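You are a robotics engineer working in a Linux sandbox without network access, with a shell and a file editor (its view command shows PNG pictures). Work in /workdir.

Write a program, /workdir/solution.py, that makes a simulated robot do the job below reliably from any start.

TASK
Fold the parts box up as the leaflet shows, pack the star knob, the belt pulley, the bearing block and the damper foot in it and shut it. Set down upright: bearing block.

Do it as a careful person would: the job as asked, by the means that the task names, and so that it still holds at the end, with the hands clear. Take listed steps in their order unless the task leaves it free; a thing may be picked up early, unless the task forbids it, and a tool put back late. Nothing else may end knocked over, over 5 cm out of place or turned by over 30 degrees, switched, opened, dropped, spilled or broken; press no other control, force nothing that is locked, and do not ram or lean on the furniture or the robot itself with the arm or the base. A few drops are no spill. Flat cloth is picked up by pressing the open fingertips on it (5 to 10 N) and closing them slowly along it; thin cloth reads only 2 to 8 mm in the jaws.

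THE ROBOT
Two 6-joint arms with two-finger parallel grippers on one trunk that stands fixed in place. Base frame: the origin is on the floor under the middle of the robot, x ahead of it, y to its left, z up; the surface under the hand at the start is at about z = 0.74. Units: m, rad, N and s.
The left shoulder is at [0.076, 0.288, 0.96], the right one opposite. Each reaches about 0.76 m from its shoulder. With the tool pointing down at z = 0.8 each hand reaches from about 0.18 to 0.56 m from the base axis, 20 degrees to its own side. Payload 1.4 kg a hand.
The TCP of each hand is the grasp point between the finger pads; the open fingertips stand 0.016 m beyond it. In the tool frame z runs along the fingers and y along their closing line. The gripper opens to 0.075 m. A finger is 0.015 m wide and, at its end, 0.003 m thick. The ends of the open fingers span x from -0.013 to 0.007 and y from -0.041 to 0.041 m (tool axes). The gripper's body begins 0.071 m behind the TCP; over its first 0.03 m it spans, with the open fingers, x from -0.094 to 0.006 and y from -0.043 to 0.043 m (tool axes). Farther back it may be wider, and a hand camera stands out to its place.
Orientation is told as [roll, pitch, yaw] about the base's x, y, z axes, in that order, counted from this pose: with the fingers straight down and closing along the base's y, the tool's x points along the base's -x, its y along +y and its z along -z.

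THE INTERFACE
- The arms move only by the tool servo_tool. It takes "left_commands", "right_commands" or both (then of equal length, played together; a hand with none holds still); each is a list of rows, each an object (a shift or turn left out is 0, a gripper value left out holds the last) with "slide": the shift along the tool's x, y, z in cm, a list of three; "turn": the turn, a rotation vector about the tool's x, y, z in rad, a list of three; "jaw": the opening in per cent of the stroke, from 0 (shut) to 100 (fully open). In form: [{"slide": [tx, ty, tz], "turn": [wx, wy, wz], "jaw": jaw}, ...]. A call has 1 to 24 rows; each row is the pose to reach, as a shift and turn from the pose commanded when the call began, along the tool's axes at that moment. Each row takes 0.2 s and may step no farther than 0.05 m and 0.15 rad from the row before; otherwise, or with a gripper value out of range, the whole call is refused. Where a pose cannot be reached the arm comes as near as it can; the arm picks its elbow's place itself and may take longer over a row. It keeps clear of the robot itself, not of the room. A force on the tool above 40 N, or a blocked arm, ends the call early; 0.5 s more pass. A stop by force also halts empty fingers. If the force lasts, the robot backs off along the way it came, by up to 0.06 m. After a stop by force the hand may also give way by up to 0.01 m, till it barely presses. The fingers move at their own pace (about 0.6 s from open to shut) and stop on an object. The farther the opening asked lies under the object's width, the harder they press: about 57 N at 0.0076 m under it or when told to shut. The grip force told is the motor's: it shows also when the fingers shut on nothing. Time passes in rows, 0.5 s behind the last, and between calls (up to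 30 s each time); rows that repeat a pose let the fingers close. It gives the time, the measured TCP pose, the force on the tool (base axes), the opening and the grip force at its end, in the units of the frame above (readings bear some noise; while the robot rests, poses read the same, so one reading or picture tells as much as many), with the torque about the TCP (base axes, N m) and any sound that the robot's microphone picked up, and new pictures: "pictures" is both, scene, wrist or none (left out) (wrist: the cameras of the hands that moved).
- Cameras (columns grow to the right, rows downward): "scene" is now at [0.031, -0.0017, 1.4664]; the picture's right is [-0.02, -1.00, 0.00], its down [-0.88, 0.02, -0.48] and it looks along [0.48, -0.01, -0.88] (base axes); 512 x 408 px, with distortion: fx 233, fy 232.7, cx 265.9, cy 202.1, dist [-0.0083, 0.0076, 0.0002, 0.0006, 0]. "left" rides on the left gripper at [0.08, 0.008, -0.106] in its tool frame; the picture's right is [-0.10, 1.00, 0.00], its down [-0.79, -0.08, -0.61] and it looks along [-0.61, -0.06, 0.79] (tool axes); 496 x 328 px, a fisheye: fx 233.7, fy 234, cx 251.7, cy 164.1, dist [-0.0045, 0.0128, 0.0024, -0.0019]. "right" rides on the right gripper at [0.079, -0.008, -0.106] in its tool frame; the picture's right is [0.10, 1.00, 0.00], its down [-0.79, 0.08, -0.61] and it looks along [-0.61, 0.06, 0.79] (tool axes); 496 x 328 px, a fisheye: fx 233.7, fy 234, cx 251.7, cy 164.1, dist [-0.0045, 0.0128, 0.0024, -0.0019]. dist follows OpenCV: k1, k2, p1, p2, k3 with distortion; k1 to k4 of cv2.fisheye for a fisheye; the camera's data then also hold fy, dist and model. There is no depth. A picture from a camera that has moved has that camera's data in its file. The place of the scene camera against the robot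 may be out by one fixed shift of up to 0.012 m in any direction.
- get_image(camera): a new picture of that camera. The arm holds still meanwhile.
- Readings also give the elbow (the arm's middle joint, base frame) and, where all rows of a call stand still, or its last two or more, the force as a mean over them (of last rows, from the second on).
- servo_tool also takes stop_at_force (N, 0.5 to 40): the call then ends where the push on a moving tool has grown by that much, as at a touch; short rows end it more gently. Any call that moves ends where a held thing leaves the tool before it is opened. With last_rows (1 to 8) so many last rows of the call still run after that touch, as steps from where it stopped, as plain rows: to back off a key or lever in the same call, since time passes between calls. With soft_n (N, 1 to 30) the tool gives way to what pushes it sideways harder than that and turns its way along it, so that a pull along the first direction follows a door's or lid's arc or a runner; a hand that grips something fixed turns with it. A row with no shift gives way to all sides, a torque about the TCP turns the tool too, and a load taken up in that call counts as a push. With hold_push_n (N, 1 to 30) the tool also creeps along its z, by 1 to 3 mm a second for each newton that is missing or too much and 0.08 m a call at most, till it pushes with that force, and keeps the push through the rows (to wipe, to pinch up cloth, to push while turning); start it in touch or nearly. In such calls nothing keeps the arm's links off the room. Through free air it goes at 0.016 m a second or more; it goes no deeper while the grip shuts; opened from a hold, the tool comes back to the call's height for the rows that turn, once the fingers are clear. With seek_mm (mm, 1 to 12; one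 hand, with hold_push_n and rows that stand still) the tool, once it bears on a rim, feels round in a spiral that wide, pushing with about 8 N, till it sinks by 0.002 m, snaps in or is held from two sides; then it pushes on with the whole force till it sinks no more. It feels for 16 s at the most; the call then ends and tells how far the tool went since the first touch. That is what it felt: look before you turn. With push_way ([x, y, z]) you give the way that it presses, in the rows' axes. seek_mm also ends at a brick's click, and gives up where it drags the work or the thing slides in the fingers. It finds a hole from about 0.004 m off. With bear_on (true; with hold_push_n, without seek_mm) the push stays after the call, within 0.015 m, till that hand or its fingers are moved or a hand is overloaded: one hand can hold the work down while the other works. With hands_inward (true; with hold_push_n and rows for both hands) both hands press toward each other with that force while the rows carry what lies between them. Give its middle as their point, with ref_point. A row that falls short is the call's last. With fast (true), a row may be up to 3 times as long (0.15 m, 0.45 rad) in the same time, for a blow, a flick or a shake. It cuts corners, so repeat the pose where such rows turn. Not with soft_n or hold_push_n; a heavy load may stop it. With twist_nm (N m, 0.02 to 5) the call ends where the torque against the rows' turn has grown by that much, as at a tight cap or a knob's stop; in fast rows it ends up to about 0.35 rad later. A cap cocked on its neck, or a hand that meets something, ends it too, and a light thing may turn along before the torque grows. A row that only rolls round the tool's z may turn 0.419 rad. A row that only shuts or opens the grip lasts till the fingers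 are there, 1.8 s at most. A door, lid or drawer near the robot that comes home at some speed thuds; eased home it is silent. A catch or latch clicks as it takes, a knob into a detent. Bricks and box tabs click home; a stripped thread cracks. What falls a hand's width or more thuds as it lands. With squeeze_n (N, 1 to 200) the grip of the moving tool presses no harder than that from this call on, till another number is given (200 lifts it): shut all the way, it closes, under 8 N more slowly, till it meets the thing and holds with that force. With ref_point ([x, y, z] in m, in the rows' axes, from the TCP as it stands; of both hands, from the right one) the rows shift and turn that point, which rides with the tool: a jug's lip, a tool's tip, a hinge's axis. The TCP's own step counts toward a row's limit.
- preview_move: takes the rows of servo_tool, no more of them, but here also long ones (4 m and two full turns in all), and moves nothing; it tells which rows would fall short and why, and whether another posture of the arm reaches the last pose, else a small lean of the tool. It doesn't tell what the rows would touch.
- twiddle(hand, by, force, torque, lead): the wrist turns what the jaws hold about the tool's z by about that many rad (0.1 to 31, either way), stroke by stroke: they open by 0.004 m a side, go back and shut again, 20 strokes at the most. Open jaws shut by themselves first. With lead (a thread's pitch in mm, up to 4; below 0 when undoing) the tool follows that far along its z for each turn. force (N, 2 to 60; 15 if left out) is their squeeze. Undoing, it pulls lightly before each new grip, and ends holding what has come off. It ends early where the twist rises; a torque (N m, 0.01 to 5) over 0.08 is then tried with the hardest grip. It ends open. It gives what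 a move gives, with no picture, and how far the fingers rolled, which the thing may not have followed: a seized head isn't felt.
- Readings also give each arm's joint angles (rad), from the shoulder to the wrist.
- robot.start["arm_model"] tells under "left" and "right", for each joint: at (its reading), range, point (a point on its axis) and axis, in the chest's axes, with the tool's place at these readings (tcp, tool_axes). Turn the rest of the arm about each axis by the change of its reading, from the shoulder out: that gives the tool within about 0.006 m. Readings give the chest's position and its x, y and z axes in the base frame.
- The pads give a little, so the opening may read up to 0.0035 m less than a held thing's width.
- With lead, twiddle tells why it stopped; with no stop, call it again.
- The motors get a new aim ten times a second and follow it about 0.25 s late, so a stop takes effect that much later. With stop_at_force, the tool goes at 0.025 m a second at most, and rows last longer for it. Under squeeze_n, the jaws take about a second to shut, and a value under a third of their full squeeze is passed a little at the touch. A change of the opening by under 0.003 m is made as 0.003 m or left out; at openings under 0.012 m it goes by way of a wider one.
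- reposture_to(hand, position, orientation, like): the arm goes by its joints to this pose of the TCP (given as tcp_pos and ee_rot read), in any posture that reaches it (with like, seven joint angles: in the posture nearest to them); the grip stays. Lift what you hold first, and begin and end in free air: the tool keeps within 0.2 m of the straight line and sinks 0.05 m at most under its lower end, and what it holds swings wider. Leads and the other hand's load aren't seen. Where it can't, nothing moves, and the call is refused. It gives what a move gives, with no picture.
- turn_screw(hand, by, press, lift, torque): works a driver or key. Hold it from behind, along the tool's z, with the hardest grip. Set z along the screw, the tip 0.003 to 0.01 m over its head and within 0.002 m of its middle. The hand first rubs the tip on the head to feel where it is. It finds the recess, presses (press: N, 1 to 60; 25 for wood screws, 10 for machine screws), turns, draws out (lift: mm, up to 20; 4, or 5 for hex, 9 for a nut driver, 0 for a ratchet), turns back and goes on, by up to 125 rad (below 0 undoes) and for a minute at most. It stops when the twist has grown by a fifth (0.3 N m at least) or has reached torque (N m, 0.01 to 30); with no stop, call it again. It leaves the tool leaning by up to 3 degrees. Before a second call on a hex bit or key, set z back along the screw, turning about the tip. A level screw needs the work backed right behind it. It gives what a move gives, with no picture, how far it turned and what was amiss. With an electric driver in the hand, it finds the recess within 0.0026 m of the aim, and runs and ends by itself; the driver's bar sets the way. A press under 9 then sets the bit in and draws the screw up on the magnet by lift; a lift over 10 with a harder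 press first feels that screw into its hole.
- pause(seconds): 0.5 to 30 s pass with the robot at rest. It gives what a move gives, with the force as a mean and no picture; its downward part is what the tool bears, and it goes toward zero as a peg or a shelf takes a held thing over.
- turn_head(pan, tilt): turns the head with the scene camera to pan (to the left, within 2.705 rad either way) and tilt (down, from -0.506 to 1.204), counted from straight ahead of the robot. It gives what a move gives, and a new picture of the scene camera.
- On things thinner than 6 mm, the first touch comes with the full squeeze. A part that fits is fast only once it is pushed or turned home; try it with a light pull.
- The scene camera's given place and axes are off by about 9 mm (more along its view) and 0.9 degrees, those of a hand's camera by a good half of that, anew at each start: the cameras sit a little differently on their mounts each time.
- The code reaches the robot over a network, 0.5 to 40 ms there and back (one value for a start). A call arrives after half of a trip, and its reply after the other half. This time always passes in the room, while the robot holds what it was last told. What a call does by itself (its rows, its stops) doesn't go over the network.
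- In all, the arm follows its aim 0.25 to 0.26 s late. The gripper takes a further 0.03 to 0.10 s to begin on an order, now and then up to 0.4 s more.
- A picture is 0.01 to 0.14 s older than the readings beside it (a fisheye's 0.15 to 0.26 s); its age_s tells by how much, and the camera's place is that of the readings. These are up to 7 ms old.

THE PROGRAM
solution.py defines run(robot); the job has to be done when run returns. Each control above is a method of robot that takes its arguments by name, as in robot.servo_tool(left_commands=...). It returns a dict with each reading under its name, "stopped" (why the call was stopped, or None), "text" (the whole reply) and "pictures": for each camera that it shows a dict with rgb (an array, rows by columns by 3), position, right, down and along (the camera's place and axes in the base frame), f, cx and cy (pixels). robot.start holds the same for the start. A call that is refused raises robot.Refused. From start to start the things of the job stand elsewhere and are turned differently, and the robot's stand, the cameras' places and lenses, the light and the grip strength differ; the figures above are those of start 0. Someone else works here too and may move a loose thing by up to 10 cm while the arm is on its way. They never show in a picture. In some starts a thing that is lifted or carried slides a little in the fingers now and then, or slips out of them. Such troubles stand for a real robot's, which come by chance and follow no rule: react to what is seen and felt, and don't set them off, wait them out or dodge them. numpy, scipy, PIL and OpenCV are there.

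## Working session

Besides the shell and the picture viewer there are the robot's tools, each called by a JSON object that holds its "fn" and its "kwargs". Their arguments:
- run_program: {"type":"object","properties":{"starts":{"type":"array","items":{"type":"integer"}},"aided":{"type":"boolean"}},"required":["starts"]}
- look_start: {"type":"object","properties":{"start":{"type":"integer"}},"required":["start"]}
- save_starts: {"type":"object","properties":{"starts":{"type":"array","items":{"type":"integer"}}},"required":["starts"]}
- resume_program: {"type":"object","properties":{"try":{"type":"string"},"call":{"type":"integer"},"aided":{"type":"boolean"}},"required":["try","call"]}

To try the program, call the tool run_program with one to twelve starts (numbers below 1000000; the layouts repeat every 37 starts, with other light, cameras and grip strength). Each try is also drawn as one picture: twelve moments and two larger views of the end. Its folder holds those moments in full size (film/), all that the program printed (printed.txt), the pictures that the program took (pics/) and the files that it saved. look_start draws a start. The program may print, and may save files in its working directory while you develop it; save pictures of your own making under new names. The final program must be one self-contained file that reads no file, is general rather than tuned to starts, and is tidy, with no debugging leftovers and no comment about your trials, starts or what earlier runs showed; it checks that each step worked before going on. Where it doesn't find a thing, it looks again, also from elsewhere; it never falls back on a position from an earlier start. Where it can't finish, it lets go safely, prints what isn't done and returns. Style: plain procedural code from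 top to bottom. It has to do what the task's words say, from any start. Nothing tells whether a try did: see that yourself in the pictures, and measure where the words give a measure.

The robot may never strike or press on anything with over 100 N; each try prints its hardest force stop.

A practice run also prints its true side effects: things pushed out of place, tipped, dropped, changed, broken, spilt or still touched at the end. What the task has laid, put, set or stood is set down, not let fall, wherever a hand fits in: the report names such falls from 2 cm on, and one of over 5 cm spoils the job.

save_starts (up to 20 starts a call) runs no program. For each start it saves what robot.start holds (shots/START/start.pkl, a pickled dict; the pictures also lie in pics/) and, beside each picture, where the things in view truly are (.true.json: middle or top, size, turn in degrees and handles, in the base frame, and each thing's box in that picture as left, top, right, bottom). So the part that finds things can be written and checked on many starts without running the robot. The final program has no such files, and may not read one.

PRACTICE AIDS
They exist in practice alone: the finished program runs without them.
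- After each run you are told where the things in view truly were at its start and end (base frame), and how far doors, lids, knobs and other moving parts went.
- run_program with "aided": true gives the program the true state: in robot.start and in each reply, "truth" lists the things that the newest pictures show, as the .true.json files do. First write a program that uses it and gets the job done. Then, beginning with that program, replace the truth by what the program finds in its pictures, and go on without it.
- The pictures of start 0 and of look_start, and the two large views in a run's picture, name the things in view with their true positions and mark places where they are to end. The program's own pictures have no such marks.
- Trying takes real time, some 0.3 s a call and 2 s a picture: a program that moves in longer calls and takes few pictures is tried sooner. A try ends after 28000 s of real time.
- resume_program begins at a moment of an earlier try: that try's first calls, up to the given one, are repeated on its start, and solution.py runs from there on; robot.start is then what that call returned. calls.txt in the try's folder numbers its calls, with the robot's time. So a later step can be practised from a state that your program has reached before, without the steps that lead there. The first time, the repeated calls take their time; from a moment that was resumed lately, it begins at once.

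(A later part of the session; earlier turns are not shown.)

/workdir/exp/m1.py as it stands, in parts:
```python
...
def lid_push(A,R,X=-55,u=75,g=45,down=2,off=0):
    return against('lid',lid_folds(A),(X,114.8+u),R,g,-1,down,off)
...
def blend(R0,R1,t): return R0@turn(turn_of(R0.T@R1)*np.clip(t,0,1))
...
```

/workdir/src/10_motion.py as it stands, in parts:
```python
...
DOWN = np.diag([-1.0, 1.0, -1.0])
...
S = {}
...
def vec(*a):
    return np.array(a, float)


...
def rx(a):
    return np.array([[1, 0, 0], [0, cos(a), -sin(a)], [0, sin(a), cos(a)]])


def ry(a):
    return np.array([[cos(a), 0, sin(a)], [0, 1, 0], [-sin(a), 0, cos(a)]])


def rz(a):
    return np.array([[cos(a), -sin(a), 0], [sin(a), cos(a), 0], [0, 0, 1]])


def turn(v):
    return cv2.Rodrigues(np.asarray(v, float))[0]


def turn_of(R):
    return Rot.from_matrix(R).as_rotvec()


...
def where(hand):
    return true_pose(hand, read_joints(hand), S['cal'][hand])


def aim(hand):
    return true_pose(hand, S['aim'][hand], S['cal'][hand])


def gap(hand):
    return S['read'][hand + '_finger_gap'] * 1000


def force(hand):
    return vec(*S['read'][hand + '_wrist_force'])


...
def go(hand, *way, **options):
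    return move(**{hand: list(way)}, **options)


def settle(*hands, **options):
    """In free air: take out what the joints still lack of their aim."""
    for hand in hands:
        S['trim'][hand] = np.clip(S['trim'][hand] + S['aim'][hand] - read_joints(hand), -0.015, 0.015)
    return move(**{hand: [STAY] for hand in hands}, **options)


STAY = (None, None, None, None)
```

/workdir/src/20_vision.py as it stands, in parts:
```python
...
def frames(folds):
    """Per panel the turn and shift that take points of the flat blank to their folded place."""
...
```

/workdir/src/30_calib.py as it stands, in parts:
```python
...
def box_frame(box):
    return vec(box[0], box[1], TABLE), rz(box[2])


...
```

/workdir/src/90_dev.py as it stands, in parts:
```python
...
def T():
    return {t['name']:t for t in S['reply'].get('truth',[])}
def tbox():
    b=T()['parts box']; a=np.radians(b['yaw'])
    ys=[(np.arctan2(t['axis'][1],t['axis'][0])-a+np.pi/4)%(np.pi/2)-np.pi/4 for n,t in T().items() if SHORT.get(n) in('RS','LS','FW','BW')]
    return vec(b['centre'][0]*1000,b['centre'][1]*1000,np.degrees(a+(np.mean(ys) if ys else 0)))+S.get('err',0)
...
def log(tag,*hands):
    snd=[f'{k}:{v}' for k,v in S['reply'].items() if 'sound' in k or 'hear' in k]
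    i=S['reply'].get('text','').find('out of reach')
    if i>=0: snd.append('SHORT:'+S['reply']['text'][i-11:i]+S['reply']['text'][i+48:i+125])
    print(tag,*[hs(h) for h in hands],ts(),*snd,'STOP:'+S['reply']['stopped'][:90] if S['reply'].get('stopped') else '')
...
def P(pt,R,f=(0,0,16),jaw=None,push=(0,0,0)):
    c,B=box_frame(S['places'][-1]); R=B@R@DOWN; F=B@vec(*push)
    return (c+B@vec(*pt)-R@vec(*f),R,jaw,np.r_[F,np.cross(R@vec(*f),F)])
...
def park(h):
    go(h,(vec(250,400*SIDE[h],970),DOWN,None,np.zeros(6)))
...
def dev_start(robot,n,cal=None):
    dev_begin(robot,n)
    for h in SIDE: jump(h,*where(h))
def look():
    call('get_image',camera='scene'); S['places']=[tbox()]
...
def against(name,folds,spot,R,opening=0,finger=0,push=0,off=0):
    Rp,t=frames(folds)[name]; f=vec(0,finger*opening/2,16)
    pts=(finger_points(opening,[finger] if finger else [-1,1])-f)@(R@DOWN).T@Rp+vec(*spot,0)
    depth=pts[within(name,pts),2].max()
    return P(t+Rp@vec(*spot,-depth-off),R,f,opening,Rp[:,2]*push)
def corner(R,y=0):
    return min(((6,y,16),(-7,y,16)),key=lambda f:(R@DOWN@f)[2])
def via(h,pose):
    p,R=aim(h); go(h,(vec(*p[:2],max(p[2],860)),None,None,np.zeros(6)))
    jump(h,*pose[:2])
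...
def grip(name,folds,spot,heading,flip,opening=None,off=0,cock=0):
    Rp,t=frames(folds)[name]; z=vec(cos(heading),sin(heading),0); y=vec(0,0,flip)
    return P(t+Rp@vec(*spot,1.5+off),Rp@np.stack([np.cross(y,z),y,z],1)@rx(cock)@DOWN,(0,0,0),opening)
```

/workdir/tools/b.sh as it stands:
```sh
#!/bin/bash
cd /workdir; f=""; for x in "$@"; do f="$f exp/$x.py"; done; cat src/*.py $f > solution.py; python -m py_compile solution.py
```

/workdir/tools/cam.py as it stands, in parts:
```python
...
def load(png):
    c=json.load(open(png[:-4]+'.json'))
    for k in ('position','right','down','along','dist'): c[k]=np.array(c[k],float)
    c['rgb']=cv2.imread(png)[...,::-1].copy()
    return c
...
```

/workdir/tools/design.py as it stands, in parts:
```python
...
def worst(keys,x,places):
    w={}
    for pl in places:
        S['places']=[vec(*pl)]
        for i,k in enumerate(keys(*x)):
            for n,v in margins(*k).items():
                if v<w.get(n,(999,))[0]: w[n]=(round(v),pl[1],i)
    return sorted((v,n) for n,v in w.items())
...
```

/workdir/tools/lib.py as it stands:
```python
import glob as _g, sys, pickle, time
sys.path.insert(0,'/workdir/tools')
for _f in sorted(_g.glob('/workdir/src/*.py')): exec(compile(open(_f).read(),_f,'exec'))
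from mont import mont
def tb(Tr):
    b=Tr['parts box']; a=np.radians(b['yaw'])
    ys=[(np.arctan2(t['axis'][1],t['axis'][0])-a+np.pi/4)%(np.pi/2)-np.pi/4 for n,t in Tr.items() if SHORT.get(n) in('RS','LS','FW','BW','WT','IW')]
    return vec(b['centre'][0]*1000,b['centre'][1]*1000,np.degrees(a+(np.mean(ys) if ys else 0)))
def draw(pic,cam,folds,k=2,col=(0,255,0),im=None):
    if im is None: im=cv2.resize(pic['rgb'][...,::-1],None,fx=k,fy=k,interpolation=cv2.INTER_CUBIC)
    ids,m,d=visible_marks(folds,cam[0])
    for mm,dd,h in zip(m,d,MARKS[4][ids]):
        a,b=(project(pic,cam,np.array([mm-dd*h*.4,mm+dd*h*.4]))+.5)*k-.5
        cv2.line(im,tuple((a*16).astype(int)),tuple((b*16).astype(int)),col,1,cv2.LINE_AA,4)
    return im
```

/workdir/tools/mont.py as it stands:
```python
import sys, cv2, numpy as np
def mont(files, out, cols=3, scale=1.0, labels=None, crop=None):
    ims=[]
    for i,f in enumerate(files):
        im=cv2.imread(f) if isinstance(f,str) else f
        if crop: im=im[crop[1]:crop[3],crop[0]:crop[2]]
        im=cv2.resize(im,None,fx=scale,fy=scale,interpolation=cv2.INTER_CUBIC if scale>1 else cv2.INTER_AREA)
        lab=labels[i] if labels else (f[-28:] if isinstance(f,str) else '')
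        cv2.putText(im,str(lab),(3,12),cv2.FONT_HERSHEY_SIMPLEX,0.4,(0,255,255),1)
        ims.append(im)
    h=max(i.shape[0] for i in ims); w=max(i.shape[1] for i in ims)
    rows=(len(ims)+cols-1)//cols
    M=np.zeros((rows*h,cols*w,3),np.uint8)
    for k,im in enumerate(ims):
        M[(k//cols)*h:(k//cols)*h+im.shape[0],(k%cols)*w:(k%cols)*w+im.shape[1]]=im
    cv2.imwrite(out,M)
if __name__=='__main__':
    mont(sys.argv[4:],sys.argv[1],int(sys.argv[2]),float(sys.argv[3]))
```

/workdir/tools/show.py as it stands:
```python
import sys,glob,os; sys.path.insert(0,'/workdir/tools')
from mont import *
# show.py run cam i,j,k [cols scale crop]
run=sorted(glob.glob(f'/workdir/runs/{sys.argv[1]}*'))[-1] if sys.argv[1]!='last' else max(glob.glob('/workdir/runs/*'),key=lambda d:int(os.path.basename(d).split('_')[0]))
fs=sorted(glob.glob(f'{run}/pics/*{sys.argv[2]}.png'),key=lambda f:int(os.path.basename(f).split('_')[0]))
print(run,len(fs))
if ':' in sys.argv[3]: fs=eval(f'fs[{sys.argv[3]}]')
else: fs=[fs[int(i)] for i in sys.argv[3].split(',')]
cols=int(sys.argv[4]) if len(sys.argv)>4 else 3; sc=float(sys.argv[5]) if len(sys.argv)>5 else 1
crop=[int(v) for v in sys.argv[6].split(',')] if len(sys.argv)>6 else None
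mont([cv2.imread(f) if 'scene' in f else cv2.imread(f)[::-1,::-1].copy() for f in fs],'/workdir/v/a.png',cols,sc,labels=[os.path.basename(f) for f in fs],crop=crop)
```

View /workdir/v/a.png

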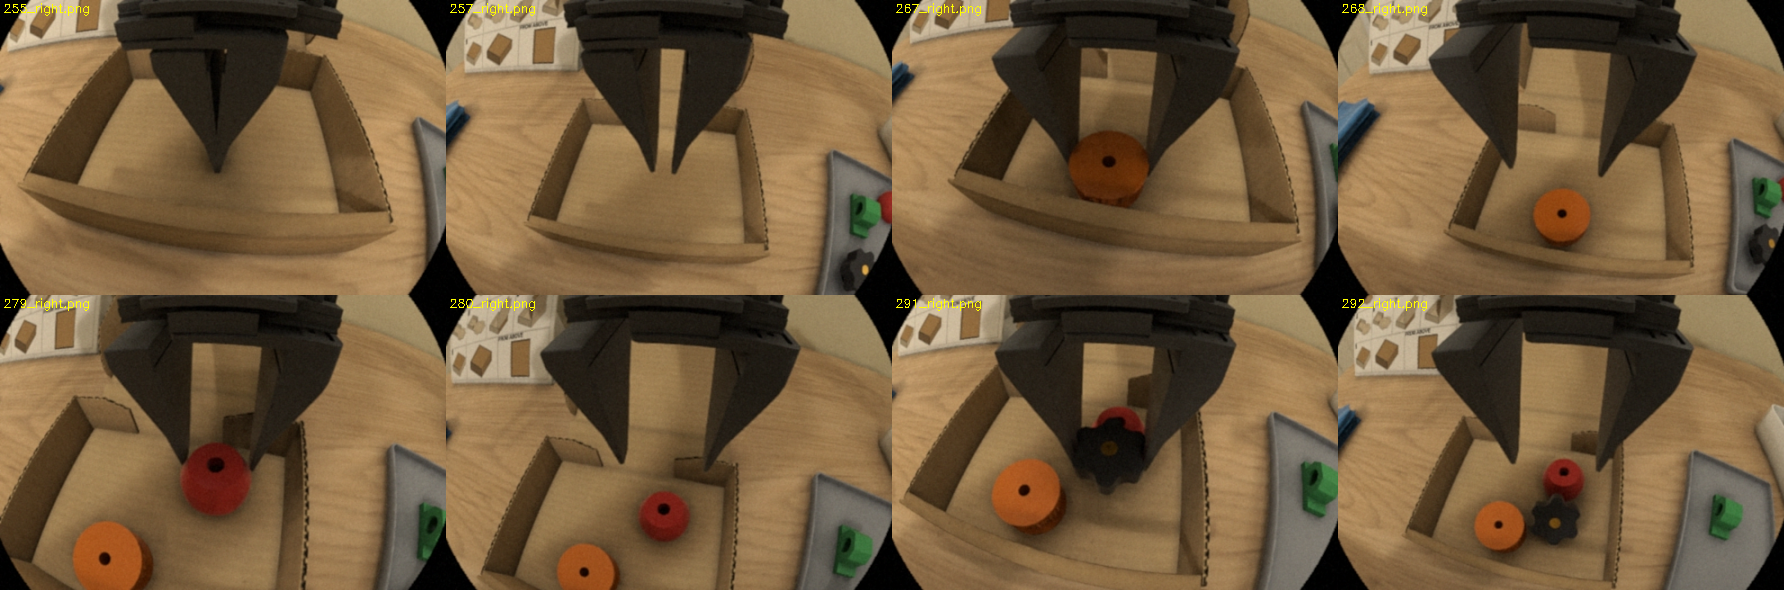

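View /workdir/runs/061_start32/film.png

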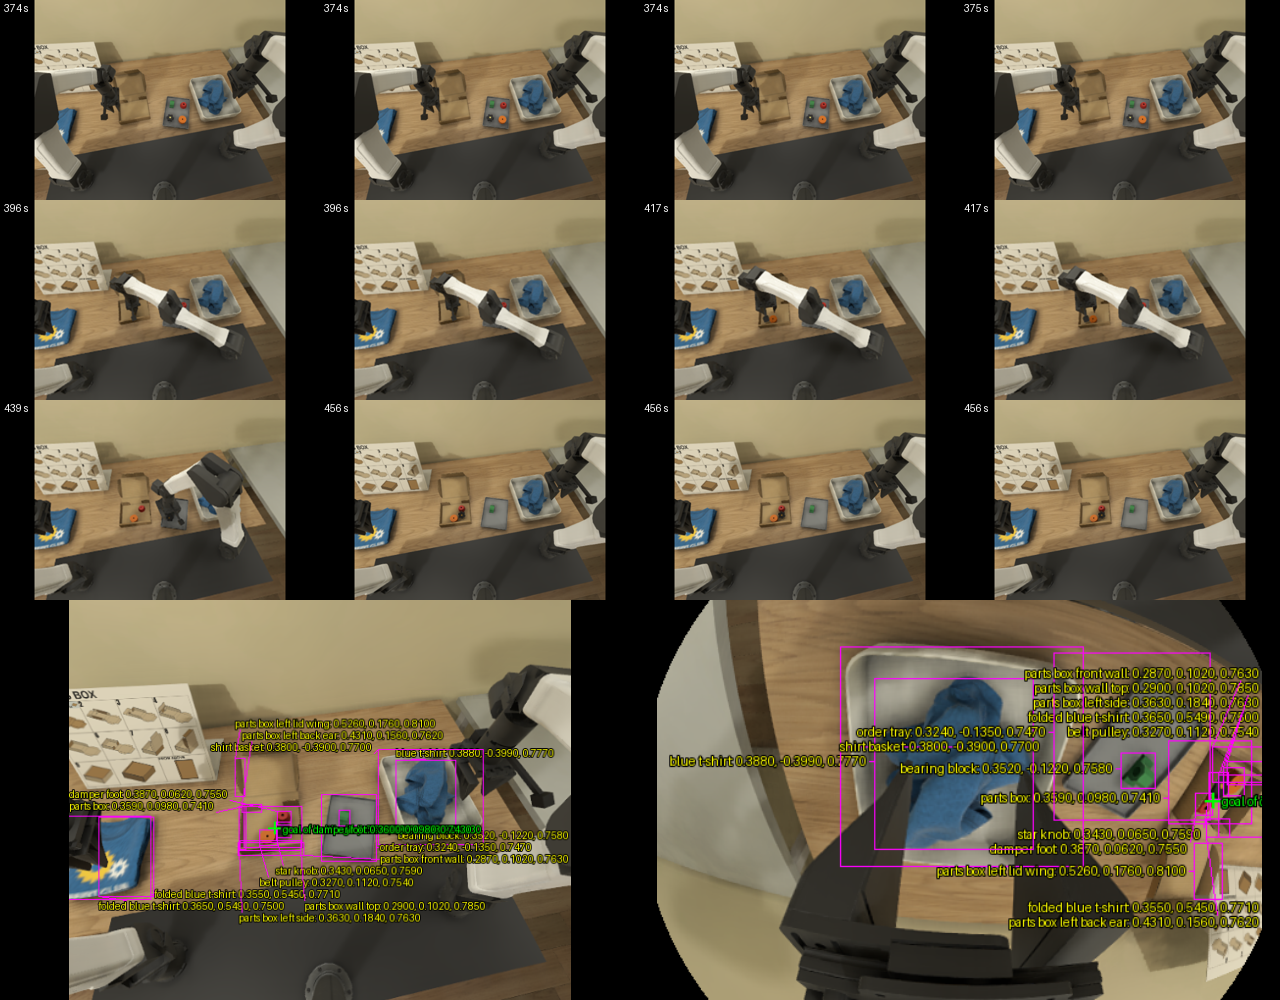

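```bash
cd /workdir; python -c "
import pickle,numpy as np
np.set_printoptions(precision=1,suppress=True,linewidth=150)
print(pickle.load(open('v/cal32.pkl','rb')))"; sed -n 191,215p runs/061_start32/calls.txt | tr '\n' ';'
```

```text
({'left': array([ 0.8,  0. ,  0.5, -2.4, -1.6, -4.2, -2.1,  0.1,  1.6,  1.1,  0.7,  8. ,  0.1,  0. , -0.4]), 'right': array([-1.7,  1. , -0.4,  3. ,  0.1,  2.6,  2.1, -0.1,  0.1, -7.9,  0.4, 11.7,  0.2, -0.3, -0.5])}, array([-0.8, -7.4, -1.7]))
191 374.5 s reposture_to;192 375.2 s reposture_to;193 375.2 s get_image;194 377.7 s servo_tool;195 380.9 s servo_tool;196 381.6 s servo_tool;197 382.7 s servo_tool;198 386.2 s servo_tool;199 387.3 s pause;200 388.8 s servo_tool;201 389.8 s pause;202 392.9 s servo_tool;203 393.6 s servo_tool;204 395.8 s servo_tool;205 397.7 s servo_tool;206 400.7 s servo_tool;207 401.4 s servo_tool;208 402.5 s servo_tool;209 405.6 s servo_tool;210 406.6 s pause;211 408.2 s servo_tool;212 409.2 s pause;213 413.1 s servo_tool;214 413.9 s servo_tool;215 415.4 s servo_tool;
```

```bash
cd /workdir; cat > exp/n2.py <<'E'
def run(robot):
    dev_start(robot,32); look(); park('left'); S['lax']=True
    t={n:T()[n] for n in ('bearing block','damper foot','belt pulley','star knob')}
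    h='right'; Z=np.zeros(6)
    for n,spot,w in (('bearing block',(-40,22),26),):
        c=vec(*t[n]['centre'][:2],0)*1000+np.r_[S['err'][:2],0]
        yaw=(t[n]['yaw']+90)%180-90 if n=='bearing block' else (t[n]['yaw']+30)%60-30 if n=='star knob' else 0
        R=rz(yaw)@DOWN; g=min(75,w+24)
        at=lambda z,j:(c+[0,0,744+z+16],R,j,Z)
        k=dict(pictures='wrist'); pr=lambda:print(where(h)[0],gap(h),force(h),T().get(n,{}).get('centre'),S['reply']['stopped'])
        go(h,at(80,g),at(40,g)); settle(h,**k); pr(); go(h,at(8,g),step=15,**k); pr()
        go(h,at(8,0),STAY,STAY,STAY,STAY,squeeze_n=25,**k); pr()
        go(h,at(90,0),step=20,**k); pr()
E
tools/b.sh n2
```

```text
(no output)
```

{"fn": "resume_program", "kwargs": {"try": "059_start32", "call": 190, "aided": true}}

```text
start 32: the program ran to its end; ended at 388 s after 9 calls; force stops 0; side effects: none; picture: runs/062_start32/film.png
truly, at the start (base frame, m): parts box middle [0.428, 0.115, 0.741], turned -88.0 degrees; star knob middle [0.292, -0.097, 0.756], turned -109.0 degrees; parts box inside top [0.43, 0.115, 0.743], turned -88.0 degrees; belt pulley middle [0.269, -0.165, 0.755], turned -109.0 degrees; bearing block middle [0.385, -0.129, 0.758], turned -19.0 degrees; damper foot middle [0.362, -0.197, 0.756], turned -109.0 degrees; order tray middle [0.328, -0.147, 0.747], turned -109.0 degrees; parts box wall top middle [0.31, 0.111, 0.741], turned to -0.0 degrees (shut 90.0, open 0.0); parts box front wall middle [0.335, 0.112, 0.741], turned to -0.0 degrees (shut 90.0, open 0.0); parts box inner wall middle [0.285, 0.111, 0.741], turned to 0.0 degrees (shut 90.0, open 0.0); parts box right front ear middle [0.336, 0.004, 0.741], turned to -0.0 degrees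 (shut 90.0, open 0.0); parts box left front ear middle [0.33, 0.22, 0.741], turned to -0.0 degrees (shut 90.0, open 0.0); parts box right side middle [0.431, 0.007, 0.741], turned to 0.0 degrees (shut 90.0, open 0.0); parts box left side middle [0.425, 0.223, 0.741], turned to 0.0 degrees (shut 90.0, open 0.0); parts box back wall middle [0.521, 0.117, 0.741], turned to -0.0 degrees (shut 90.0, open 0.0); parts box right back ear middle [0.523, 0.009, 0.741], turned to 0.0 degrees (shut 90.0, open 0.0)
truly, at the end (base frame, m): parts box middle [0.383, 0.107, 0.741], turned -88.0 degrees; star knob middle [0.292, -0.097, 0.756], turned -109.0 degrees; parts box inside top [0.385, 0.107, 0.743], turned -88.0 degrees; belt pulley middle [0.269, -0.165, 0.755], turned -109.0 degrees; bearing block middle [0.355, -0.128, 0.758], turned -20.0 degrees; damper foot middle [0.362, -0.197, 0.756], turned -109.0 degrees; order tray middle [0.328, -0.147, 0.747], turned -109.0 degrees; parts box right side middle [0.386, 0.02, 0.763], turned to 89.9 degrees (shut 90.0, open 0.0); parts box right back ear middle [0.456, 0.047, 0.763], turned to 85.4 degrees (shut 90.0, open 0.0); parts box right front ear middle [0.317, 0.045, 0.763], turned to 89.5 degrees (shut 90.0, open 0.0); parts box right lid wing middle [0.536, 0.023, 0.823], turned to 65.7 degrees (shut 90.0, open 0.0); parts box wall top middle [0.315, 0.105, 0.785], turned to 89.1 degrees (shut 90.0, open 0.0); parts box inner wall middle [0.319, 0.105, 0.763], turned to 90.0 degrees (shut 90.0, open 0.0); parts box front wall middle [0.312, 0.105, 0.763], turned to 89.3 degrees (shut 90.0, open 0.0); parts box back wall middle [0.472, 0.11, 0.755], turned to 38.7 degrees (shut 90.0, open 0.0); folded blue t-shirt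 middle [0.355, 0.545, 0.771], turned -89.0 degrees
truly, parts that move: parts box wall top turns from 90 (shut) to 0 (open) degrees: -0 at the start, -0 to 89.1 on the way, 89.1 at the end; parts box front wall turns from 90 (shut) to 0 (open) degrees: -0 at the start, -0 to 89.3 on the way, 89.3 at the end; parts box inner wall turns from 90 (shut) to 0 (open) degrees: 0 at the start, 0 to 90 on the way, 90 at the end; parts box right front ear turns from 90 (shut) to 0 (open) degrees: -0 at the start, -0 to 89.5 on the way, 89.5 at the end; parts box left front ear turns from 90 (shut) to 0 (open) degrees: -0 at the start, -0 to -0 on the way, -0 at the end; parts box right side turns from 90 (shut) to 0 (open) degrees: 0 at the start, 0 to 89.9 on the way, 89.9 at the end; parts box left side turns from 90 (shut) to 0 (open) degrees: 0 at the start, 0 to 91.6 on the way, 91.6 at the end; parts box back wall turns from 90 (shut) to 0 (open) degrees: -0 at the start, -0 to 38.7 on the way, 38.7 at the end
[ 384.7 -136.5  799.3] 49.9 [-2.7 -0.2  1.1] [0.355, -0.128, 0.758] None
[ 384.2 -136.1  768.4] 49.9 [-0.9 -0.2  1.1] [0.355, -0.128, 0.758] None
[ 383.8 -135.8  768.3] 0.0 [0.4 0.4 0.3] [0.355, -0.128, 0.758] None
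[ 384.9 -136.5  850.6] 0.0 [ 0.   0.3 -1.8] [0.355, -0.128, 0.758] None
```

```bash
cd /workdir; python tools/show.py last right -4: 4 0.9
```

```text
/workdir/runs/062_start32 4
```

View /workdir/v/a.png

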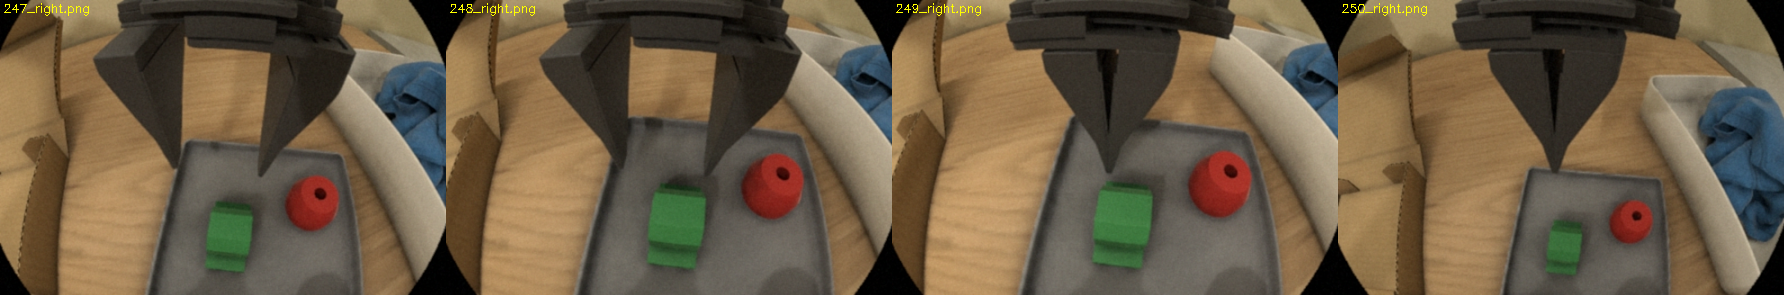

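```bash
cd /workdir
cat > exp/n1.py <<'E'
def run(robot):
    dev_start(robot,32); look(); park('left'); S['lax']=True
    h='right'; Z=np.zeros(6)
    for n,spot,w in (('bearing block',(-40,16),26),('damper foot',(40,20),42),('belt pulley',(-40,-34),44),('star knob',(40,-28),41)):
        def at(z,j):
            c=vec(*t['centre'][:2],0)*1000+np.r_[S['err'][:2],0]
            yaw=(t['yaw']+90)%180-90 if n=='bearing block' else (t['yaw']+30)%60-30 if n=='star knob' else 0
            return (c+[0,0,744+z+16],rz(yaw)@DOWN,j,Z)
        if n not in T(): park(h); look()
        t=T()[n]; g=min(75,w+24)
        go(h,at(80,g),at(40,g),pictures='wrist'); t=T()[n]; go(h,at(40,g)); settle(h); go(h,at(8,g),step=15)
        go(h,at(8,0),STAY,STAY,STAY,STAY,squeeze_n=25,pictures='wrist'); print(n,gap(h),force(h),where(h)[0]-aim(h)[0])
        go(h,at(90,0),step=20,pictures='wrist'); print(where(h)[0],T()[n]['centre'])
        put=lambda z,j:P((*spot,3+z),rz(90),jaw=j)
        go(h,put(90,0),put(70,0),pictures='wrist'); S['places']=[tbox()]; go(h,put(70,0),put(25,0)); settle(h,pictures='wrist');print(where(h)[0],T()[n]['centre'])
        go(h,put(7,0),STAY,step=8,pictures='wrist'); log('down',h)
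        g=gap(h)+10; go(h,put(8,g),STAY,put(90,g),pictures='both')
    park(h); look(); log('end')
E
tools/b.sh n1
```

```text
(no output)
```

{"fn": "resume_program", "kwargs": {"try": "059_start32", "call": 190, "aided": true}}

```text
start 32: the program ran to its end; ended at 452 s after 50 calls; force stops 1, the hardest at 74 N; side effects: none; picture: runs/063_start32/film.png
truly, at the start (base frame, m): parts box middle [0.428, 0.115, 0.741], turned -88.0 degrees; star knob middle [0.292, -0.097, 0.756], turned -109.0 degrees; parts box inside top [0.43, 0.115, 0.743], turned -88.0 degrees; belt pulley middle [0.269, -0.165, 0.755], turned -109.0 degrees; bearing block middle [0.385, -0.129, 0.758], turned -19.0 degrees; damper foot middle [0.362, -0.197, 0.756], turned -109.0 degrees; order tray middle [0.328, -0.147, 0.747], turned -109.0 degrees; parts box wall top middle [0.31, 0.111, 0.741], turned to -0.0 degrees (shut 90.0, open 0.0); parts box front wall middle [0.335, 0.112, 0.741], turned to -0.0 degrees (shut 90.0, open 0.0); parts box inner wall middle [0.285, 0.111, 0.741], turned to 0.0 degrees (shut 90.0, open 0.0); parts box right front ear middle [0.336, 0.004, 0.741], turned to -0.0 degrees (shut 90.0, open 0.0); parts box left front ear middle [0.33, 0.22, 0.741], turned to -0.0 degrees (shut 90.0, open 0.0); parts box right side middle [0.431, 0.007, 0.741], turned to 0.0 degrees (shut 90.0, open 0.0); parts box left side middle [0.425, 0.223, 0.741], turned to 0.0 degrees (shut 90.0, open 0.0); parts box back wall middle [0.521, 0.117, 0.741], turned to -0.0 degrees (shut 90.0, open 0.0); parts box right back ear middle [0.523, 0.009, 0.741], turned to 0.0 degrees (shut 90.0, open 0.0)
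truly, at the end (base frame, m): parts box middle [0.365, 0.104, 0.741], turned -87.0 degrees; star knob middle [0.332, 0.062, 0.755], turned -118.0 degrees; parts box inside top [0.366, 0.105, 0.743], turned -87.0 degrees; belt pulley middle [0.324, 0.139, 0.765], turned -45.0 degrees; bearing block middle [0.349, 0.1, 0.757], turned 0.0 degrees; damper foot middle [0.385, 0.061, 0.755], turned -104.0 degrees; blue t-shirt middle [0.388, -0.399, 0.777], its own corners (two of the hem, then the upper outer ends) [[0.364, -0.428, 0.745], [0.375, -0.369, 0.745], [0.358, -0.31, 0.745], [0.434, -0.445, 0.745]], the middle of its top edge [0.402, -0.372, 0.804], 19% lying open; shirt basket middle [0.38, -0.39, 0.77], turned -90.0 degrees; folded blue t-shirt middle [0.355, 0.545, 0.771], turned -89.0 degrees; folded blue t-shirt middle [0.365, 0.549, 0.75], turned -91.0 degrees; parts box left side middle [0.361, 0.19, 0.763], turned to 91.6 degrees (shut 90.0, open 0.0); order tray middle [0.327, -0.14, 0.747], turned -110.0 degrees; parts box wall top middle [0.296, 0.101, 0.785], turned to 89.6 degrees (shut 90.0, open 0.0); parts box left back ear middle [0.431, 0.169, 0.762], turned to 87.5 degrees (shut 90.0, open 0.0); parts box front wall middle [0.293, 0.101, 0.763], turned to 89.3 degrees (shut 90.0, open 0.0); parts box left lid wing middle [0.513, 0.198, 0.821], turned to 72.4 degrees (shut 90.0, open 0.0)
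truly, parts that move: parts box wall top turns from 90 (shut) to 0 (open) degrees: -0 at the start, -0 to 89.6 on the way, 89.6 at the end; parts box front wall turns from 90 (shut) to 0 (open) degrees: -0 at the start, -0 to 89.3 on the way, 89.3 at the end; parts box inner wall turns from 90 (shut) to 0 (open) degrees: 0 at the start, 0 to 90 on the way, 90 at the end; parts box right front ear turns from 90 (shut) to 0 (open) degrees: -0 at the start, -0 to 89.5 on the way, 89.5 at the end; parts box left front ear turns from 90 (shut) to 0 (open) degrees: -0 at the start, -0 to -0 on the way, -0 at the end; parts box right side turns from 90 (shut) to 0 (open) degrees: 0 at the start, 0 to 89.9 on the way, 89.9 at the end; parts box left side turns from 90 (shut) to 0 (open) degrees: 0 at the start, 0 to 91.6 on the way, 91.6 at the end; parts box back wall turns from 90 (shut) to 0 (open) degrees: -0 at the start, -0 to 38.7 on the way, 37.2 at the end
bearing block 25.3 [ 1.1 -0.2  0.9] [-0.9  1.  -0.3]
[ 353.9 -132.9  851. ] [0.354, -0.125, 0.84]
[364.4  99.3 771.3] [0.355, 0.1, 0.758]
down r e[ 2.1 -2.2  4.2] F[ 2 -2 12] g25 [383 107 -88] RS90 LS92 RBE85 LBE88 FW89 WT89 BW39 LW72 RW66 
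damper foot 40.0 [0.2 0.2 1.3] [-0.4 -0.3 -0. ]
[ 361.6 -204.4  850.1] [0.361, -0.198, 0.837]
[400.7  59.  782.1] [0.391, 0.064, 0.768]
down r e[ 0.2 -1.5  1.2] F[-4  4  6] g40 [383 107 -88] RS90 LS92 RBE85 LBE88 FW89 WT89 IW90 BW39 RW66 
belt pulley 42.9 [0.4 0.5 7.2] [-0.9 -3.4  1.1]
[ 269.1 -174.   851.1] [0.269, -0.17, 0.836]
[338.9 124.2 788.9] [0.322, 0.122, 0.777]
down r e[ 2.3 -1.1 19. ] F[ 3  1 21] g43 [365 104 -87] RS90 LS92 RBE85 LBE88 FW89 WT90 BW37 LID-1 LW72 RW66 
star knob 39.6 [-2.8 -1.9  2.2] [1.  0.2 0.1]
[ 291.4 -102.1  852.3] [0.291, -0.098, 0.839]
[337.  57. 786.] [0.335, 0.06, 0.774]
down r e[-0.5 -1.3 16.2] F[ 5  0 26] g40 [365 104 -87] RS90 LS92 RBE85 LBE88 FW89 WT90 BW37 LID-1 RW66 
end [365 104 -87] LS92 LBE88 FW89 WT90 LW72
```

```bash
cd /workdir
cat > exp/n1.py <<'E'
def run(robot):
    dev_start(robot,32); look(); park('left')
    h='right'; Z=np.zeros(6); lam=20
    for n,spot,w,psi in (('bearing block',(-35,24),26,0),('damper foot',(38,24),42,60),('belt pulley',(-38,-28),44,70),('star knob',(38,-26),41,70)):
        def at(z,j):
            c=vec(*t['centre'][:2],0)*1000+np.r_[S['err'][:2],0]
            yaw=(t['yaw']+90)%180-90 if n=='bearing block' else (t['yaw']-40)%60+40 if n=='star knob' else psi
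            return (c+[0,0,744+z],rz(yaw)@ry(-lam)@DOWN,j,Z)
        if n not in T(): park(h); look()
        t=T()[n]; g=min(75,w+20)
        go(h,at(100,g),at(60,g),pictures='wrist'); t=T()[n]; go(h,at(60,g)); settle(h); go(h,at(23,g),step=15)
        go(h,at(23,0),STAY,STAY,STAY,STAY,squeeze_n=25); print(n,gap(h),force(h),where(h)[0]-aim(h)[0])
        go(h,at(110,0),step=20)
        put=lambda z,j:P((*spot,3+z),rz(90+30)@ry(-lam),(0,0,0),j)
        go(h,put(110,0),put(40,0)); settle(h)
        go(h,put(22,0),STAY,step=8,pictures='wrist'); log('down',h)
        g=gap(h)+10; go(h,put(23,g),STAY,put(110,g),pictures='both')
    park(h); look(); log('end')
E
tools/b.sh n1
```

```text
(no output)
```

{"fn": "resume_program", "kwargs": {"try": "059_start32", "call": 190, "aided": true}}

```text
start 32: the program ran to its end; ended at 447 s after 46 calls; force stops 0; side effects: none; picture: runs/064_start32/film.png
truly, at the start (base frame, m): parts box middle [0.428, 0.115, 0.741], turned -88.0 degrees; star knob middle [0.292, -0.097, 0.756], turned -109.0 degrees; parts box inside top [0.43, 0.115, 0.743], turned -88.0 degrees; belt pulley middle [0.269, -0.165, 0.755], turned -109.0 degrees; bearing block middle [0.385, -0.129, 0.758], turned -19.0 degrees; damper foot middle [0.362, -0.197, 0.756], turned -109.0 degrees; order tray middle [0.328, -0.147, 0.747], turned -109.0 degrees; parts box wall top middle [0.31, 0.111, 0.741], turned to -0.0 degrees (shut 90.0, open 0.0); parts box front wall middle [0.335, 0.112, 0.741], turned to -0.0 degrees (shut 90.0, open 0.0); parts box inner wall middle [0.285, 0.111, 0.741], turned to 0.0 degrees (shut 90.0, open 0.0); parts box right front ear middle [0.336, 0.004, 0.741], turned to -0.0 degrees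 (shut 90.0, open 0.0); parts box left front ear middle [0.33, 0.22, 0.741], turned to -0.0 degrees (shut 90.0, open 0.0); parts box right side middle [0.431, 0.007, 0.741], turned to 0.0 degrees (shut 90.0, open 0.0); parts box left side middle [0.425, 0.223, 0.741], turned to 0.0 degrees (shut 90.0, open 0.0); parts box back wall middle [0.521, 0.117, 0.741], turned to -0.0 degrees (shut 90.0, open 0.0); parts box right back ear middle [0.523, 0.009, 0.741], turned to 0.0 degrees (shut 90.0, open 0.0)
truly, at the end (base frame, m): parts box middle [0.383, 0.107, 0.741], turned -88.0 degrees; star knob middle [0.359, 0.066, 0.755], turned -150.0 degrees; parts box inside top [0.385, 0.107, 0.743], turned -88.0 degrees; belt pulley middle [0.355, 0.143, 0.758], turned -149.0 degrees; bearing block middle [0.397, 0.135, 0.757], turned 32.0 degrees; damper foot middle [0.403, 0.066, 0.755], turned -139.0 degrees; blue t-shirt middle [0.388, -0.399, 0.777], its own corners (two of the hem, then the upper outer ends) [[0.364, -0.428, 0.745], [0.375, -0.369, 0.745], [0.358, -0.31, 0.745], [0.434, -0.445, 0.745]], the middle of its top edge [0.402, -0.372, 0.804], 19% lying open; shirt basket middle [0.38, -0.39, 0.77], turned -90.0 degrees; folded blue t-shirt middle [0.355, 0.545, 0.771], turned -89.0 degrees; folded blue t-shirt middle [0.365, 0.549, 0.75], turned -91.0 degrees; parts box left side middle [0.381, 0.193, 0.763], turned to 91.6 degrees (shut 90.0, open 0.0); order tray middle [0.328, -0.147, 0.747], turned -109.0 degrees; parts box wall top middle [0.315, 0.105, 0.785], turned to 89.1 degrees (shut 90.0, open 0.0); parts box front wall middle [0.312, 0.105, 0.763], turned to 89.3 degrees (shut 90.0, open 0.0); parts box left back ear middle [0.451, 0.171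, 0.762], turned to 87.5 degrees (shut 90.0, open 0.0); parts box left lid wing middle [0.53, 0.198, 0.824], turned to 72.4 degrees (shut 90.0, open 0.0)
truly, parts that move: parts box wall top turns from 90 (shut) to 0 (open) degrees: -0 at the start, -0 to 89.1 on the way, 89.1 at the end; parts box front wall turns from 90 (shut) to 0 (open) degrees: -0 at the start, -0 to 89.3 on the way, 89.3 at the end; parts box inner wall turns from 90 (shut) to 0 (open) degrees: 0 at the start, 0 to 90 on the way, 90 at the end; parts box right front ear turns from 90 (shut) to 0 (open) degrees: -0 at the start, -0 to 89.5 on the way, 89.5 at the end; parts box left front ear turns from 90 (shut) to 0 (open) degrees: -0 at the start, -0 to -0 on the way, -0 at the end; parts box right side turns from 90 (shut) to 0 (open) degrees: 0 at the start, 0 to 89.9 on the way, 89.9 at the end; parts box left side turns from 90 (shut) to 0 (open) degrees: 0 at the start, 0 to 91.6 on the way, 91.6 at the end; parts box back wall turns from 90 (shut) to 0 (open) degrees: -0 at the start, -0 to 38.7 on the way, 38.7 at the end
bearing block 25.5 [0.2 0.  0.2] [-0.1  1.1  0.5]
down r e[ 2.2 -3.6  0.6] F[-1  1 12] g26 [383 107 -88] RS90 LS92 RBE85 LBE88 FW89 WT89 IW90 BW39 LW72 
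damper foot 40.300000000000004 [-0.4 -0.3 -0.4] [-1.2  1.6 -0.9]
down r e[ 0.3 -0.7  0.4] F[ 3 -2  6] g40 [383 107 -88] RS90 LS92 RFE90 RBE85 LBE88 FW89 WT89 IW90 BW39 RW66 
belt pulley 43.1 [-0.9 -0.9  1.3] [-0.5 -0.2 -0.5]
down r e[1.2 1.5 5.9] F[ 2 -3 11] g43 [383 107 -88] RS90 LS92 RBE85 LBE88 FW89 WT89 BW39 LW72 RW66 
star knob 39.6 [-0.3  0.1  0.9] [ 0.2  1.2 -1.1]
down r e[0.1 0.5 0.1] F[ 2 -2  4] g40 [383 107 -88] RS90 LS92 RBE85 LBE88 FW89 WT89 BW39 RW66 
end [383 107 -88] LS92 LBE88 FW89 WT89 LW72
```

```bash
cd /workdir; tail -1 runs/064*/calls.txt
cat > exp/m2.py <<'E'
def run(robot):
    dev_start(robot,32); look(); S['lax']=True
    at=lambda A,F=2,off=0:lid_push(A,blend(R0,RL,(A-45)/70),np.interp(A,[70,115],[-68,-55]),np.interp(A,[70,115],[85,90]),np.interp(A,[70,115],[0,45]),F,off)
    p=at(33,0,6); p=(p[0]+[0,60,0],*p[1:]); go('left',(None,None,0,None)); via('left',p)
    go('left',at(33,0,6),step=15)
    for A in range(45,136,15):
        go('left',at(A-8),at(A),step=15,pictures='scene'); log(A,'left'); S['places']=[tbox()]
        if abs(S['places'][-1][0]-383)>60: break
E
tools/b.sh k0 m1 m2
```

```text
236 447.1 s get_image
```

{"fn": "resume_program", "kwargs": {"try": "064_start32", "call": 236, "aided": true}}

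```text
start 32: the program ran to its end; ended at 463 s after 14 calls; force stops 1, the hardest at 55 N; side effects: none; picture: runs/065_start32/film.png
truly, at the start (base frame, m): parts box middle [0.428, 0.115, 0.741], turned -88.0 degrees; star knob middle [0.292, -0.097, 0.756], turned -109.0 degrees; parts box inside top [0.43, 0.115, 0.743], turned -88.0 degrees; belt pulley middle [0.269, -0.165, 0.755], turned -109.0 degrees; bearing block middle [0.385, -0.129, 0.758], turned -19.0 degrees; damper foot middle [0.362, -0.197, 0.756], turned -109.0 degrees; order tray middle [0.328, -0.147, 0.747], turned -109.0 degrees; parts box wall top middle [0.31, 0.111, 0.741], turned to -0.0 degrees (shut 90.0, open 0.0); parts box front wall middle [0.335, 0.112, 0.741], turned to -0.0 degrees (shut 90.0, open 0.0); parts box inner wall middle [0.285, 0.111, 0.741], turned to 0.0 degrees (shut 90.0, open 0.0); parts box right front ear middle [0.336, 0.004, 0.741], turned to -0.0 degrees (shut 90.0, open 0.0); parts box left front ear middle [0.33, 0.22, 0.741], turned to -0.0 degrees (shut 90.0, open 0.0); parts box right side middle [0.431, 0.007, 0.741], turned to 0.0 degrees (shut 90.0, open 0.0); parts box left side middle [0.425, 0.223, 0.741], turned to 0.0 degrees (shut 90.0, open 0.0); parts box back wall middle [0.521, 0.117, 0.741], turned to -0.0 degrees (shut 90.0, open 0.0); parts box right back ear middle [0.523, 0.009, 0.741], turned to 0.0 degrees (shut 90.0, open 0.0)
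truly, at the end (base frame, m): parts box middle [0.343, 0.072, 0.741], turned -93.0 degrees; star knob middle [0.314, 0.034, 0.755], turned -155.0 degrees; parts box inside top [0.344, 0.072, 0.743], turned -93.0 degrees; belt pulley middle [0.317, 0.111, 0.758], turned -154.0 degrees; bearing block middle [0.359, 0.099, 0.757], turned 27.0 degrees; damper foot middle [0.358, 0.03, 0.755], turned -145.0 degrees; parts box left side middle [0.347, 0.158, 0.763], turned to 91.6 degrees (shut 90.0, open 0.0); parts box left back ear middle [0.415, 0.129, 0.762], turned to 87.5 degrees (shut 90.0, open 0.0); parts box wall top middle [0.274, 0.076, 0.785], turned to 89.1 degrees (shut 90.0, open 0.0); parts box front wall middle [0.271, 0.076, 0.763], turned to 89.3 degrees (shut 90.0, open 0.0); parts box left lid wing middle [0.497, 0.15, 0.824], turned to 72.6 degrees (shut 90.0, open 0.0); parts box back wall middle [0.431, 0.067, 0.755], turned to 38.4 degrees (shut 90.0, open 0.0); parts box lid middle [0.5, 0.063, 0.81], turned to 0.2 degrees (shut 90.0, open 0.0); parts box right back ear middle [0.409, 0.006, 0.763], turned to 85.3 degrees (shut 90.0, open 0.0); parts box right side middle [0.338, -0.014, 0.763], turned to 89.9 degrees (shut 90.0, open 0.0); parts box lid flap middle [0.548, 0.06, 0.868], turned to 64.4 degrees (shut 90.0, open 0.0)
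truly, parts that move: parts box wall top turns from 90 (shut) to 0 (open) degrees: -0 at the start, -0 to 89.1 on the way, 89.1 at the end; parts box front wall turns from 90 (shut) to 0 (open) degrees: -0 at the start, -0 to 89.3 on the way, 89.3 at the end; parts box inner wall turns from 90 (shut) to 0 (open) degrees: 0 at the start, 0 to 0 on the way, 0 at the end; parts box right front ear turns from 90 (shut) to 0 (open) degrees: -0 at the start, -0 to -0 on the way, -0 at the end; parts box left front ear turns from 90 (shut) to 0 (open) degrees: -0 at the start, -0 to -0 on the way, -0 at the end; parts box right side turns from 90 (shut) to 0 (open) degrees: 0 at the start, 0 to 89.9 on the way, 89.9 at the end; parts box left side turns from 90 (shut) to 0 (open) degrees: 0 at the start, 0 to 91.6 on the way, 91.6 at the end; parts box back wall turns from 90 (shut) to 0 (open) degrees: -0 at the start, -0 to 58.5 on the way, 38.4 at the end
45 l e[-8.8 -8.3 10.2] F[ 0  1 -1] g0 [384 106 -89] LS92 RBE86 LBE88 BW45 FL64 LW72 RW66 
60 l e[-8.8 -9.7  8.8] F[-1  2 -2] g0 [385 104 -90 z743 t1] LS92 RBE87 LBE88 WT89 BW57 LID2 FL64 LW72 RW66 
75 l e[ -6.9 -11.    7.3] F[-1  2  0] g6 [362 90 -90 z746 t3] LS92 RBE87 LBE88 WT89 BW58 LID2 FL64 LW72 RW66 
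90 l e[ -7.3 -12.1   5.5] F[-1  3  0] g20 [343 72 -93] LS92 RBE85 LBE88 FW89 WT89 BW38 FL64 LW73 RW66 
105 l e[ -8.2 -13.7   3.4] F[ 0 -2  0] g35 [343 72 -93] RS90 LS92 RBE85 LBE88 FW89 WT89 BW38 FL64 LW73 
120 l e[ -9.2 -12.    3.8] F[ 0  2 -1] g45 [343 72 -93] RS90 LS92 RBE85 LBE88 FW89 WT89 BW38 FL64 LW73 
135 l e[-10.1 -11.2   4. ] F[ 0  3 -1] g45 [343 72 -93] RS90 LS92 RBE85 LBE88 FW89 WT89 BW38 FL64 LW73
```

```bash
cd /workdir
cat > exp/m3.py <<'E'
def lid_folds(A,w=60,fl=60):
    b=min(A,90); return {'back':b,'lid':A-b,'left wing':w,'right wing':w,'flap':fl}
def blend(R0,R1,t): return R0@turn(turn_of(R0.T@R1)*np.clip(t,0,1))
def front_grip(R,X,out=0,jaw=0,down=0):
    p=P((X,-68.2,29),R,corner(R),jaw,(0,0,-down)); return (p[0]-p[1][:,2]*out,*p[1:])
def lid_push(A,R,X,u,g,F=2,off=0,finger=-1):
    return against('lid',lid_folds(A),(X,114.8+u),R,g,finger,F,off)
def flap_press(A,w,R,g,r=8,down=3,inward=0,X=None):
    f=lid_folds(A,w); c,B=box_frame(S['places'][-1])
    p,Rt,_,_=against('flap',f,(X or -45,247.1+r),R,g,-1)
    Rw,t=frames(f)['left wing']
    if X is None:
        pts=(p+np.array([[x,g/2,16] for x in (6,-7)])@Rt.T-c)@B
        p=p-B[:,0]*((pts-t)@Rw)[:,2].max()/Rw[0,2]
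    return p,Rt,g,sum(np.r_[F,np.cross(Rt@vec(0,k*g/2,16),F)] for F,k in ((vec(0,0,-down),-1),(B[:,0]*inward,1)))
def wing_push(A,w,R,F=0,off=0):
    return against('right wing',lid_folds(A,w),(81.7+23,114.8+92),R,0,0,F,off)
def tuck(Y,z,R,X=-25,F=0):
    return P((X,Y,z),R,vec(6,2.6*np.sign((R@DOWN)[1,1]),16),0,(0,F,0))
E
cat > tools/d8.py <<'E'
from design import *
F={'left side':90,'right side':90,'left front ear':90,'right front ear':90,'front':90,'rim':90,'inner':90,'left back ear':90,'right back ear':90,'back':90}
exec(open('/workdir/exp/m3.py').read())
def show(tag,keys,x=(),bx=370): print(tag,*[' | '+' '.join(f'{n}{v[0]}@{v[2]}' for v,n in worst(keys,x,[(bx,y,-90)])[:3]) for y in (50,120,200)])
RL=rx(8)@rz(-14)@ry(-40)@rz(90); R0=turn(np.radians([21,-44,0]))@rz(115)
S['places']=[vec(370,100,-90)]
for A in (116,125,140,155):
    p,R,g,_=flap_press(A,96,RL,55); c,B=box_frame(S['places'][-1]); Rw,t=frames(lid_folds(A,96))['left wing']
    print(A,((p+R@vec(0,27.5,16)-c)@B-t)@Rw+[81.7,-114.8,0],(p+R@vec(0,-27.5,16)-c)@B)
def keys(l,X):
    H=front_grip(ry(l)@rz(180),X,down=5)
    ks=[(lid_push(A,blend(R0,RL,(A-45)/60),-64,u,g),A) for A,u,g in ((33,63,0),(60,75,0),(85,100,30),(100,115,62),(114,130,62))]+[(flap_press(118,60,RL,62,X=-64),118)]
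    return [({'right':H,'left':k},{**F,**lid_folds(A,50)},{'right':['front','rim','inner','right front ear'],'left':['lid','flap']}) for k,A in ks]
for x in ((35,45),(40,40),(35,55)): show(x,keys,x)
def keys(p,l,yaw):
    R=rx(p)@ry(l)@rz(yaw)
    return [({'right':wing_push(A,w,R,i),'left':flap_press(A,w,RL,55,inward=i)},{**F,**lid_folds(A,w)},{'right':['right wing'],'left':['left wing','flap']}) for A,w,i in ((120,50,0),(125,98,4),(140,98,4),(153,95,4))]
for x in ((8,40,90),(8,50,90),(20,40,90)): show(x,keys,x)
def keys(p,l,yaw):
    R=rx(p)@ry(l)@rz(yaw); RR=rx(8)@ry(40)@rz(90)
    return [({'left':tuck(Y,z,R,-25,f),'right':lid_push(A,RR,45,60,0,8,0,0)},{**F,**lid_folds(A,90,fl)},{'left':['flap','rim','inner','front','lid'],'right':['lid']}) for Y,z,f,A,fl in ((-95,52,0,158,55),(-59,50,5,158,100),(-60,50,5,168,100))]
for x in ((12,-30,0),(12,-20,0),(12,-40,0)): show(x,keys,x)
E
cd tools; time python d8.py
```

```text
116 [ -6.4 101.9  -2.4] [-44.    5.8 166.9]
125 [-12.7 101.7  -2.3] [-43.3 -12.4 154.2]
140 [-21.3 105.7  -2.2] [-42.3 -38.3 129.7]
155 [-28.5 112.5  -2.1] [-41.4 -57.5  99.8]
(35, 45)  | l:left wing-16@0 r:flap-16@4 ltable28@0  | l:left wing-16@0 r:flap-16@4 ltable28@0  | l:left wing-16@0 r:flap-16@4 lq414@3
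(40, 40)  | l:left wing-16@0 r:flap-11@4 ltable28@0  | l:left wing-16@0 r:flap-11@4 ltable28@0  | l:left wing-16@0 r:flap-11@4 lq414@3
(35, 55)  | l:left wing-16@0 r:flap-16@4 ltable28@0  | l:left wing-16@0 r:flap-16@4 ltable28@0  | l:left wing-16@0 r:flap-16@4 lq414@3
(8, 40, 90)  | l:lid-7@1 r:lid-3@2 arms66@2  | l:lid-7@1 r:lid-3@2 lq449@0  | l:lid-7@1 r:lid-3@2 lq427@0
(8, 50, 90)  | l:lid-7@1 r:lid2@2 rtable66@3  | l:lid-7@1 r:lid2@2 lq449@0  | l:lid-7@1 r:lid2@2 lq427@0
(20, 40, 90)  | l:lid-7@1 r:lid-3@2 rplate49@3  | l:lid-7@1 r:lid-3@2 lq449@0  | l:lid-7@1 r:lid-3@2 lq427@0
(12, -30, 0)  | arms15@1 lplate20@0 r:right wing41@0  | arms17@1 lplate20@0 r:right wing41@0  | lplate20@0 arms20@1 r:right wing41@0
(12, -20, 0)  | arms-4@1 lplate17@0 r:right wing41@0  | arms-1@1 lplate17@0 r:right wing41@0  | arms1@1 lplate17@0 r:right wing41@0
(12, -40, 0)  | lplate23@0 arms30@2 l:left wing32@1  | lplate23@0 l:left wing32@1 arms32@2  | lplate23@0 l:left wing32@1 arms36@2
real	0m1.500s
user	0m1.477s
sys	0m0.082s
```

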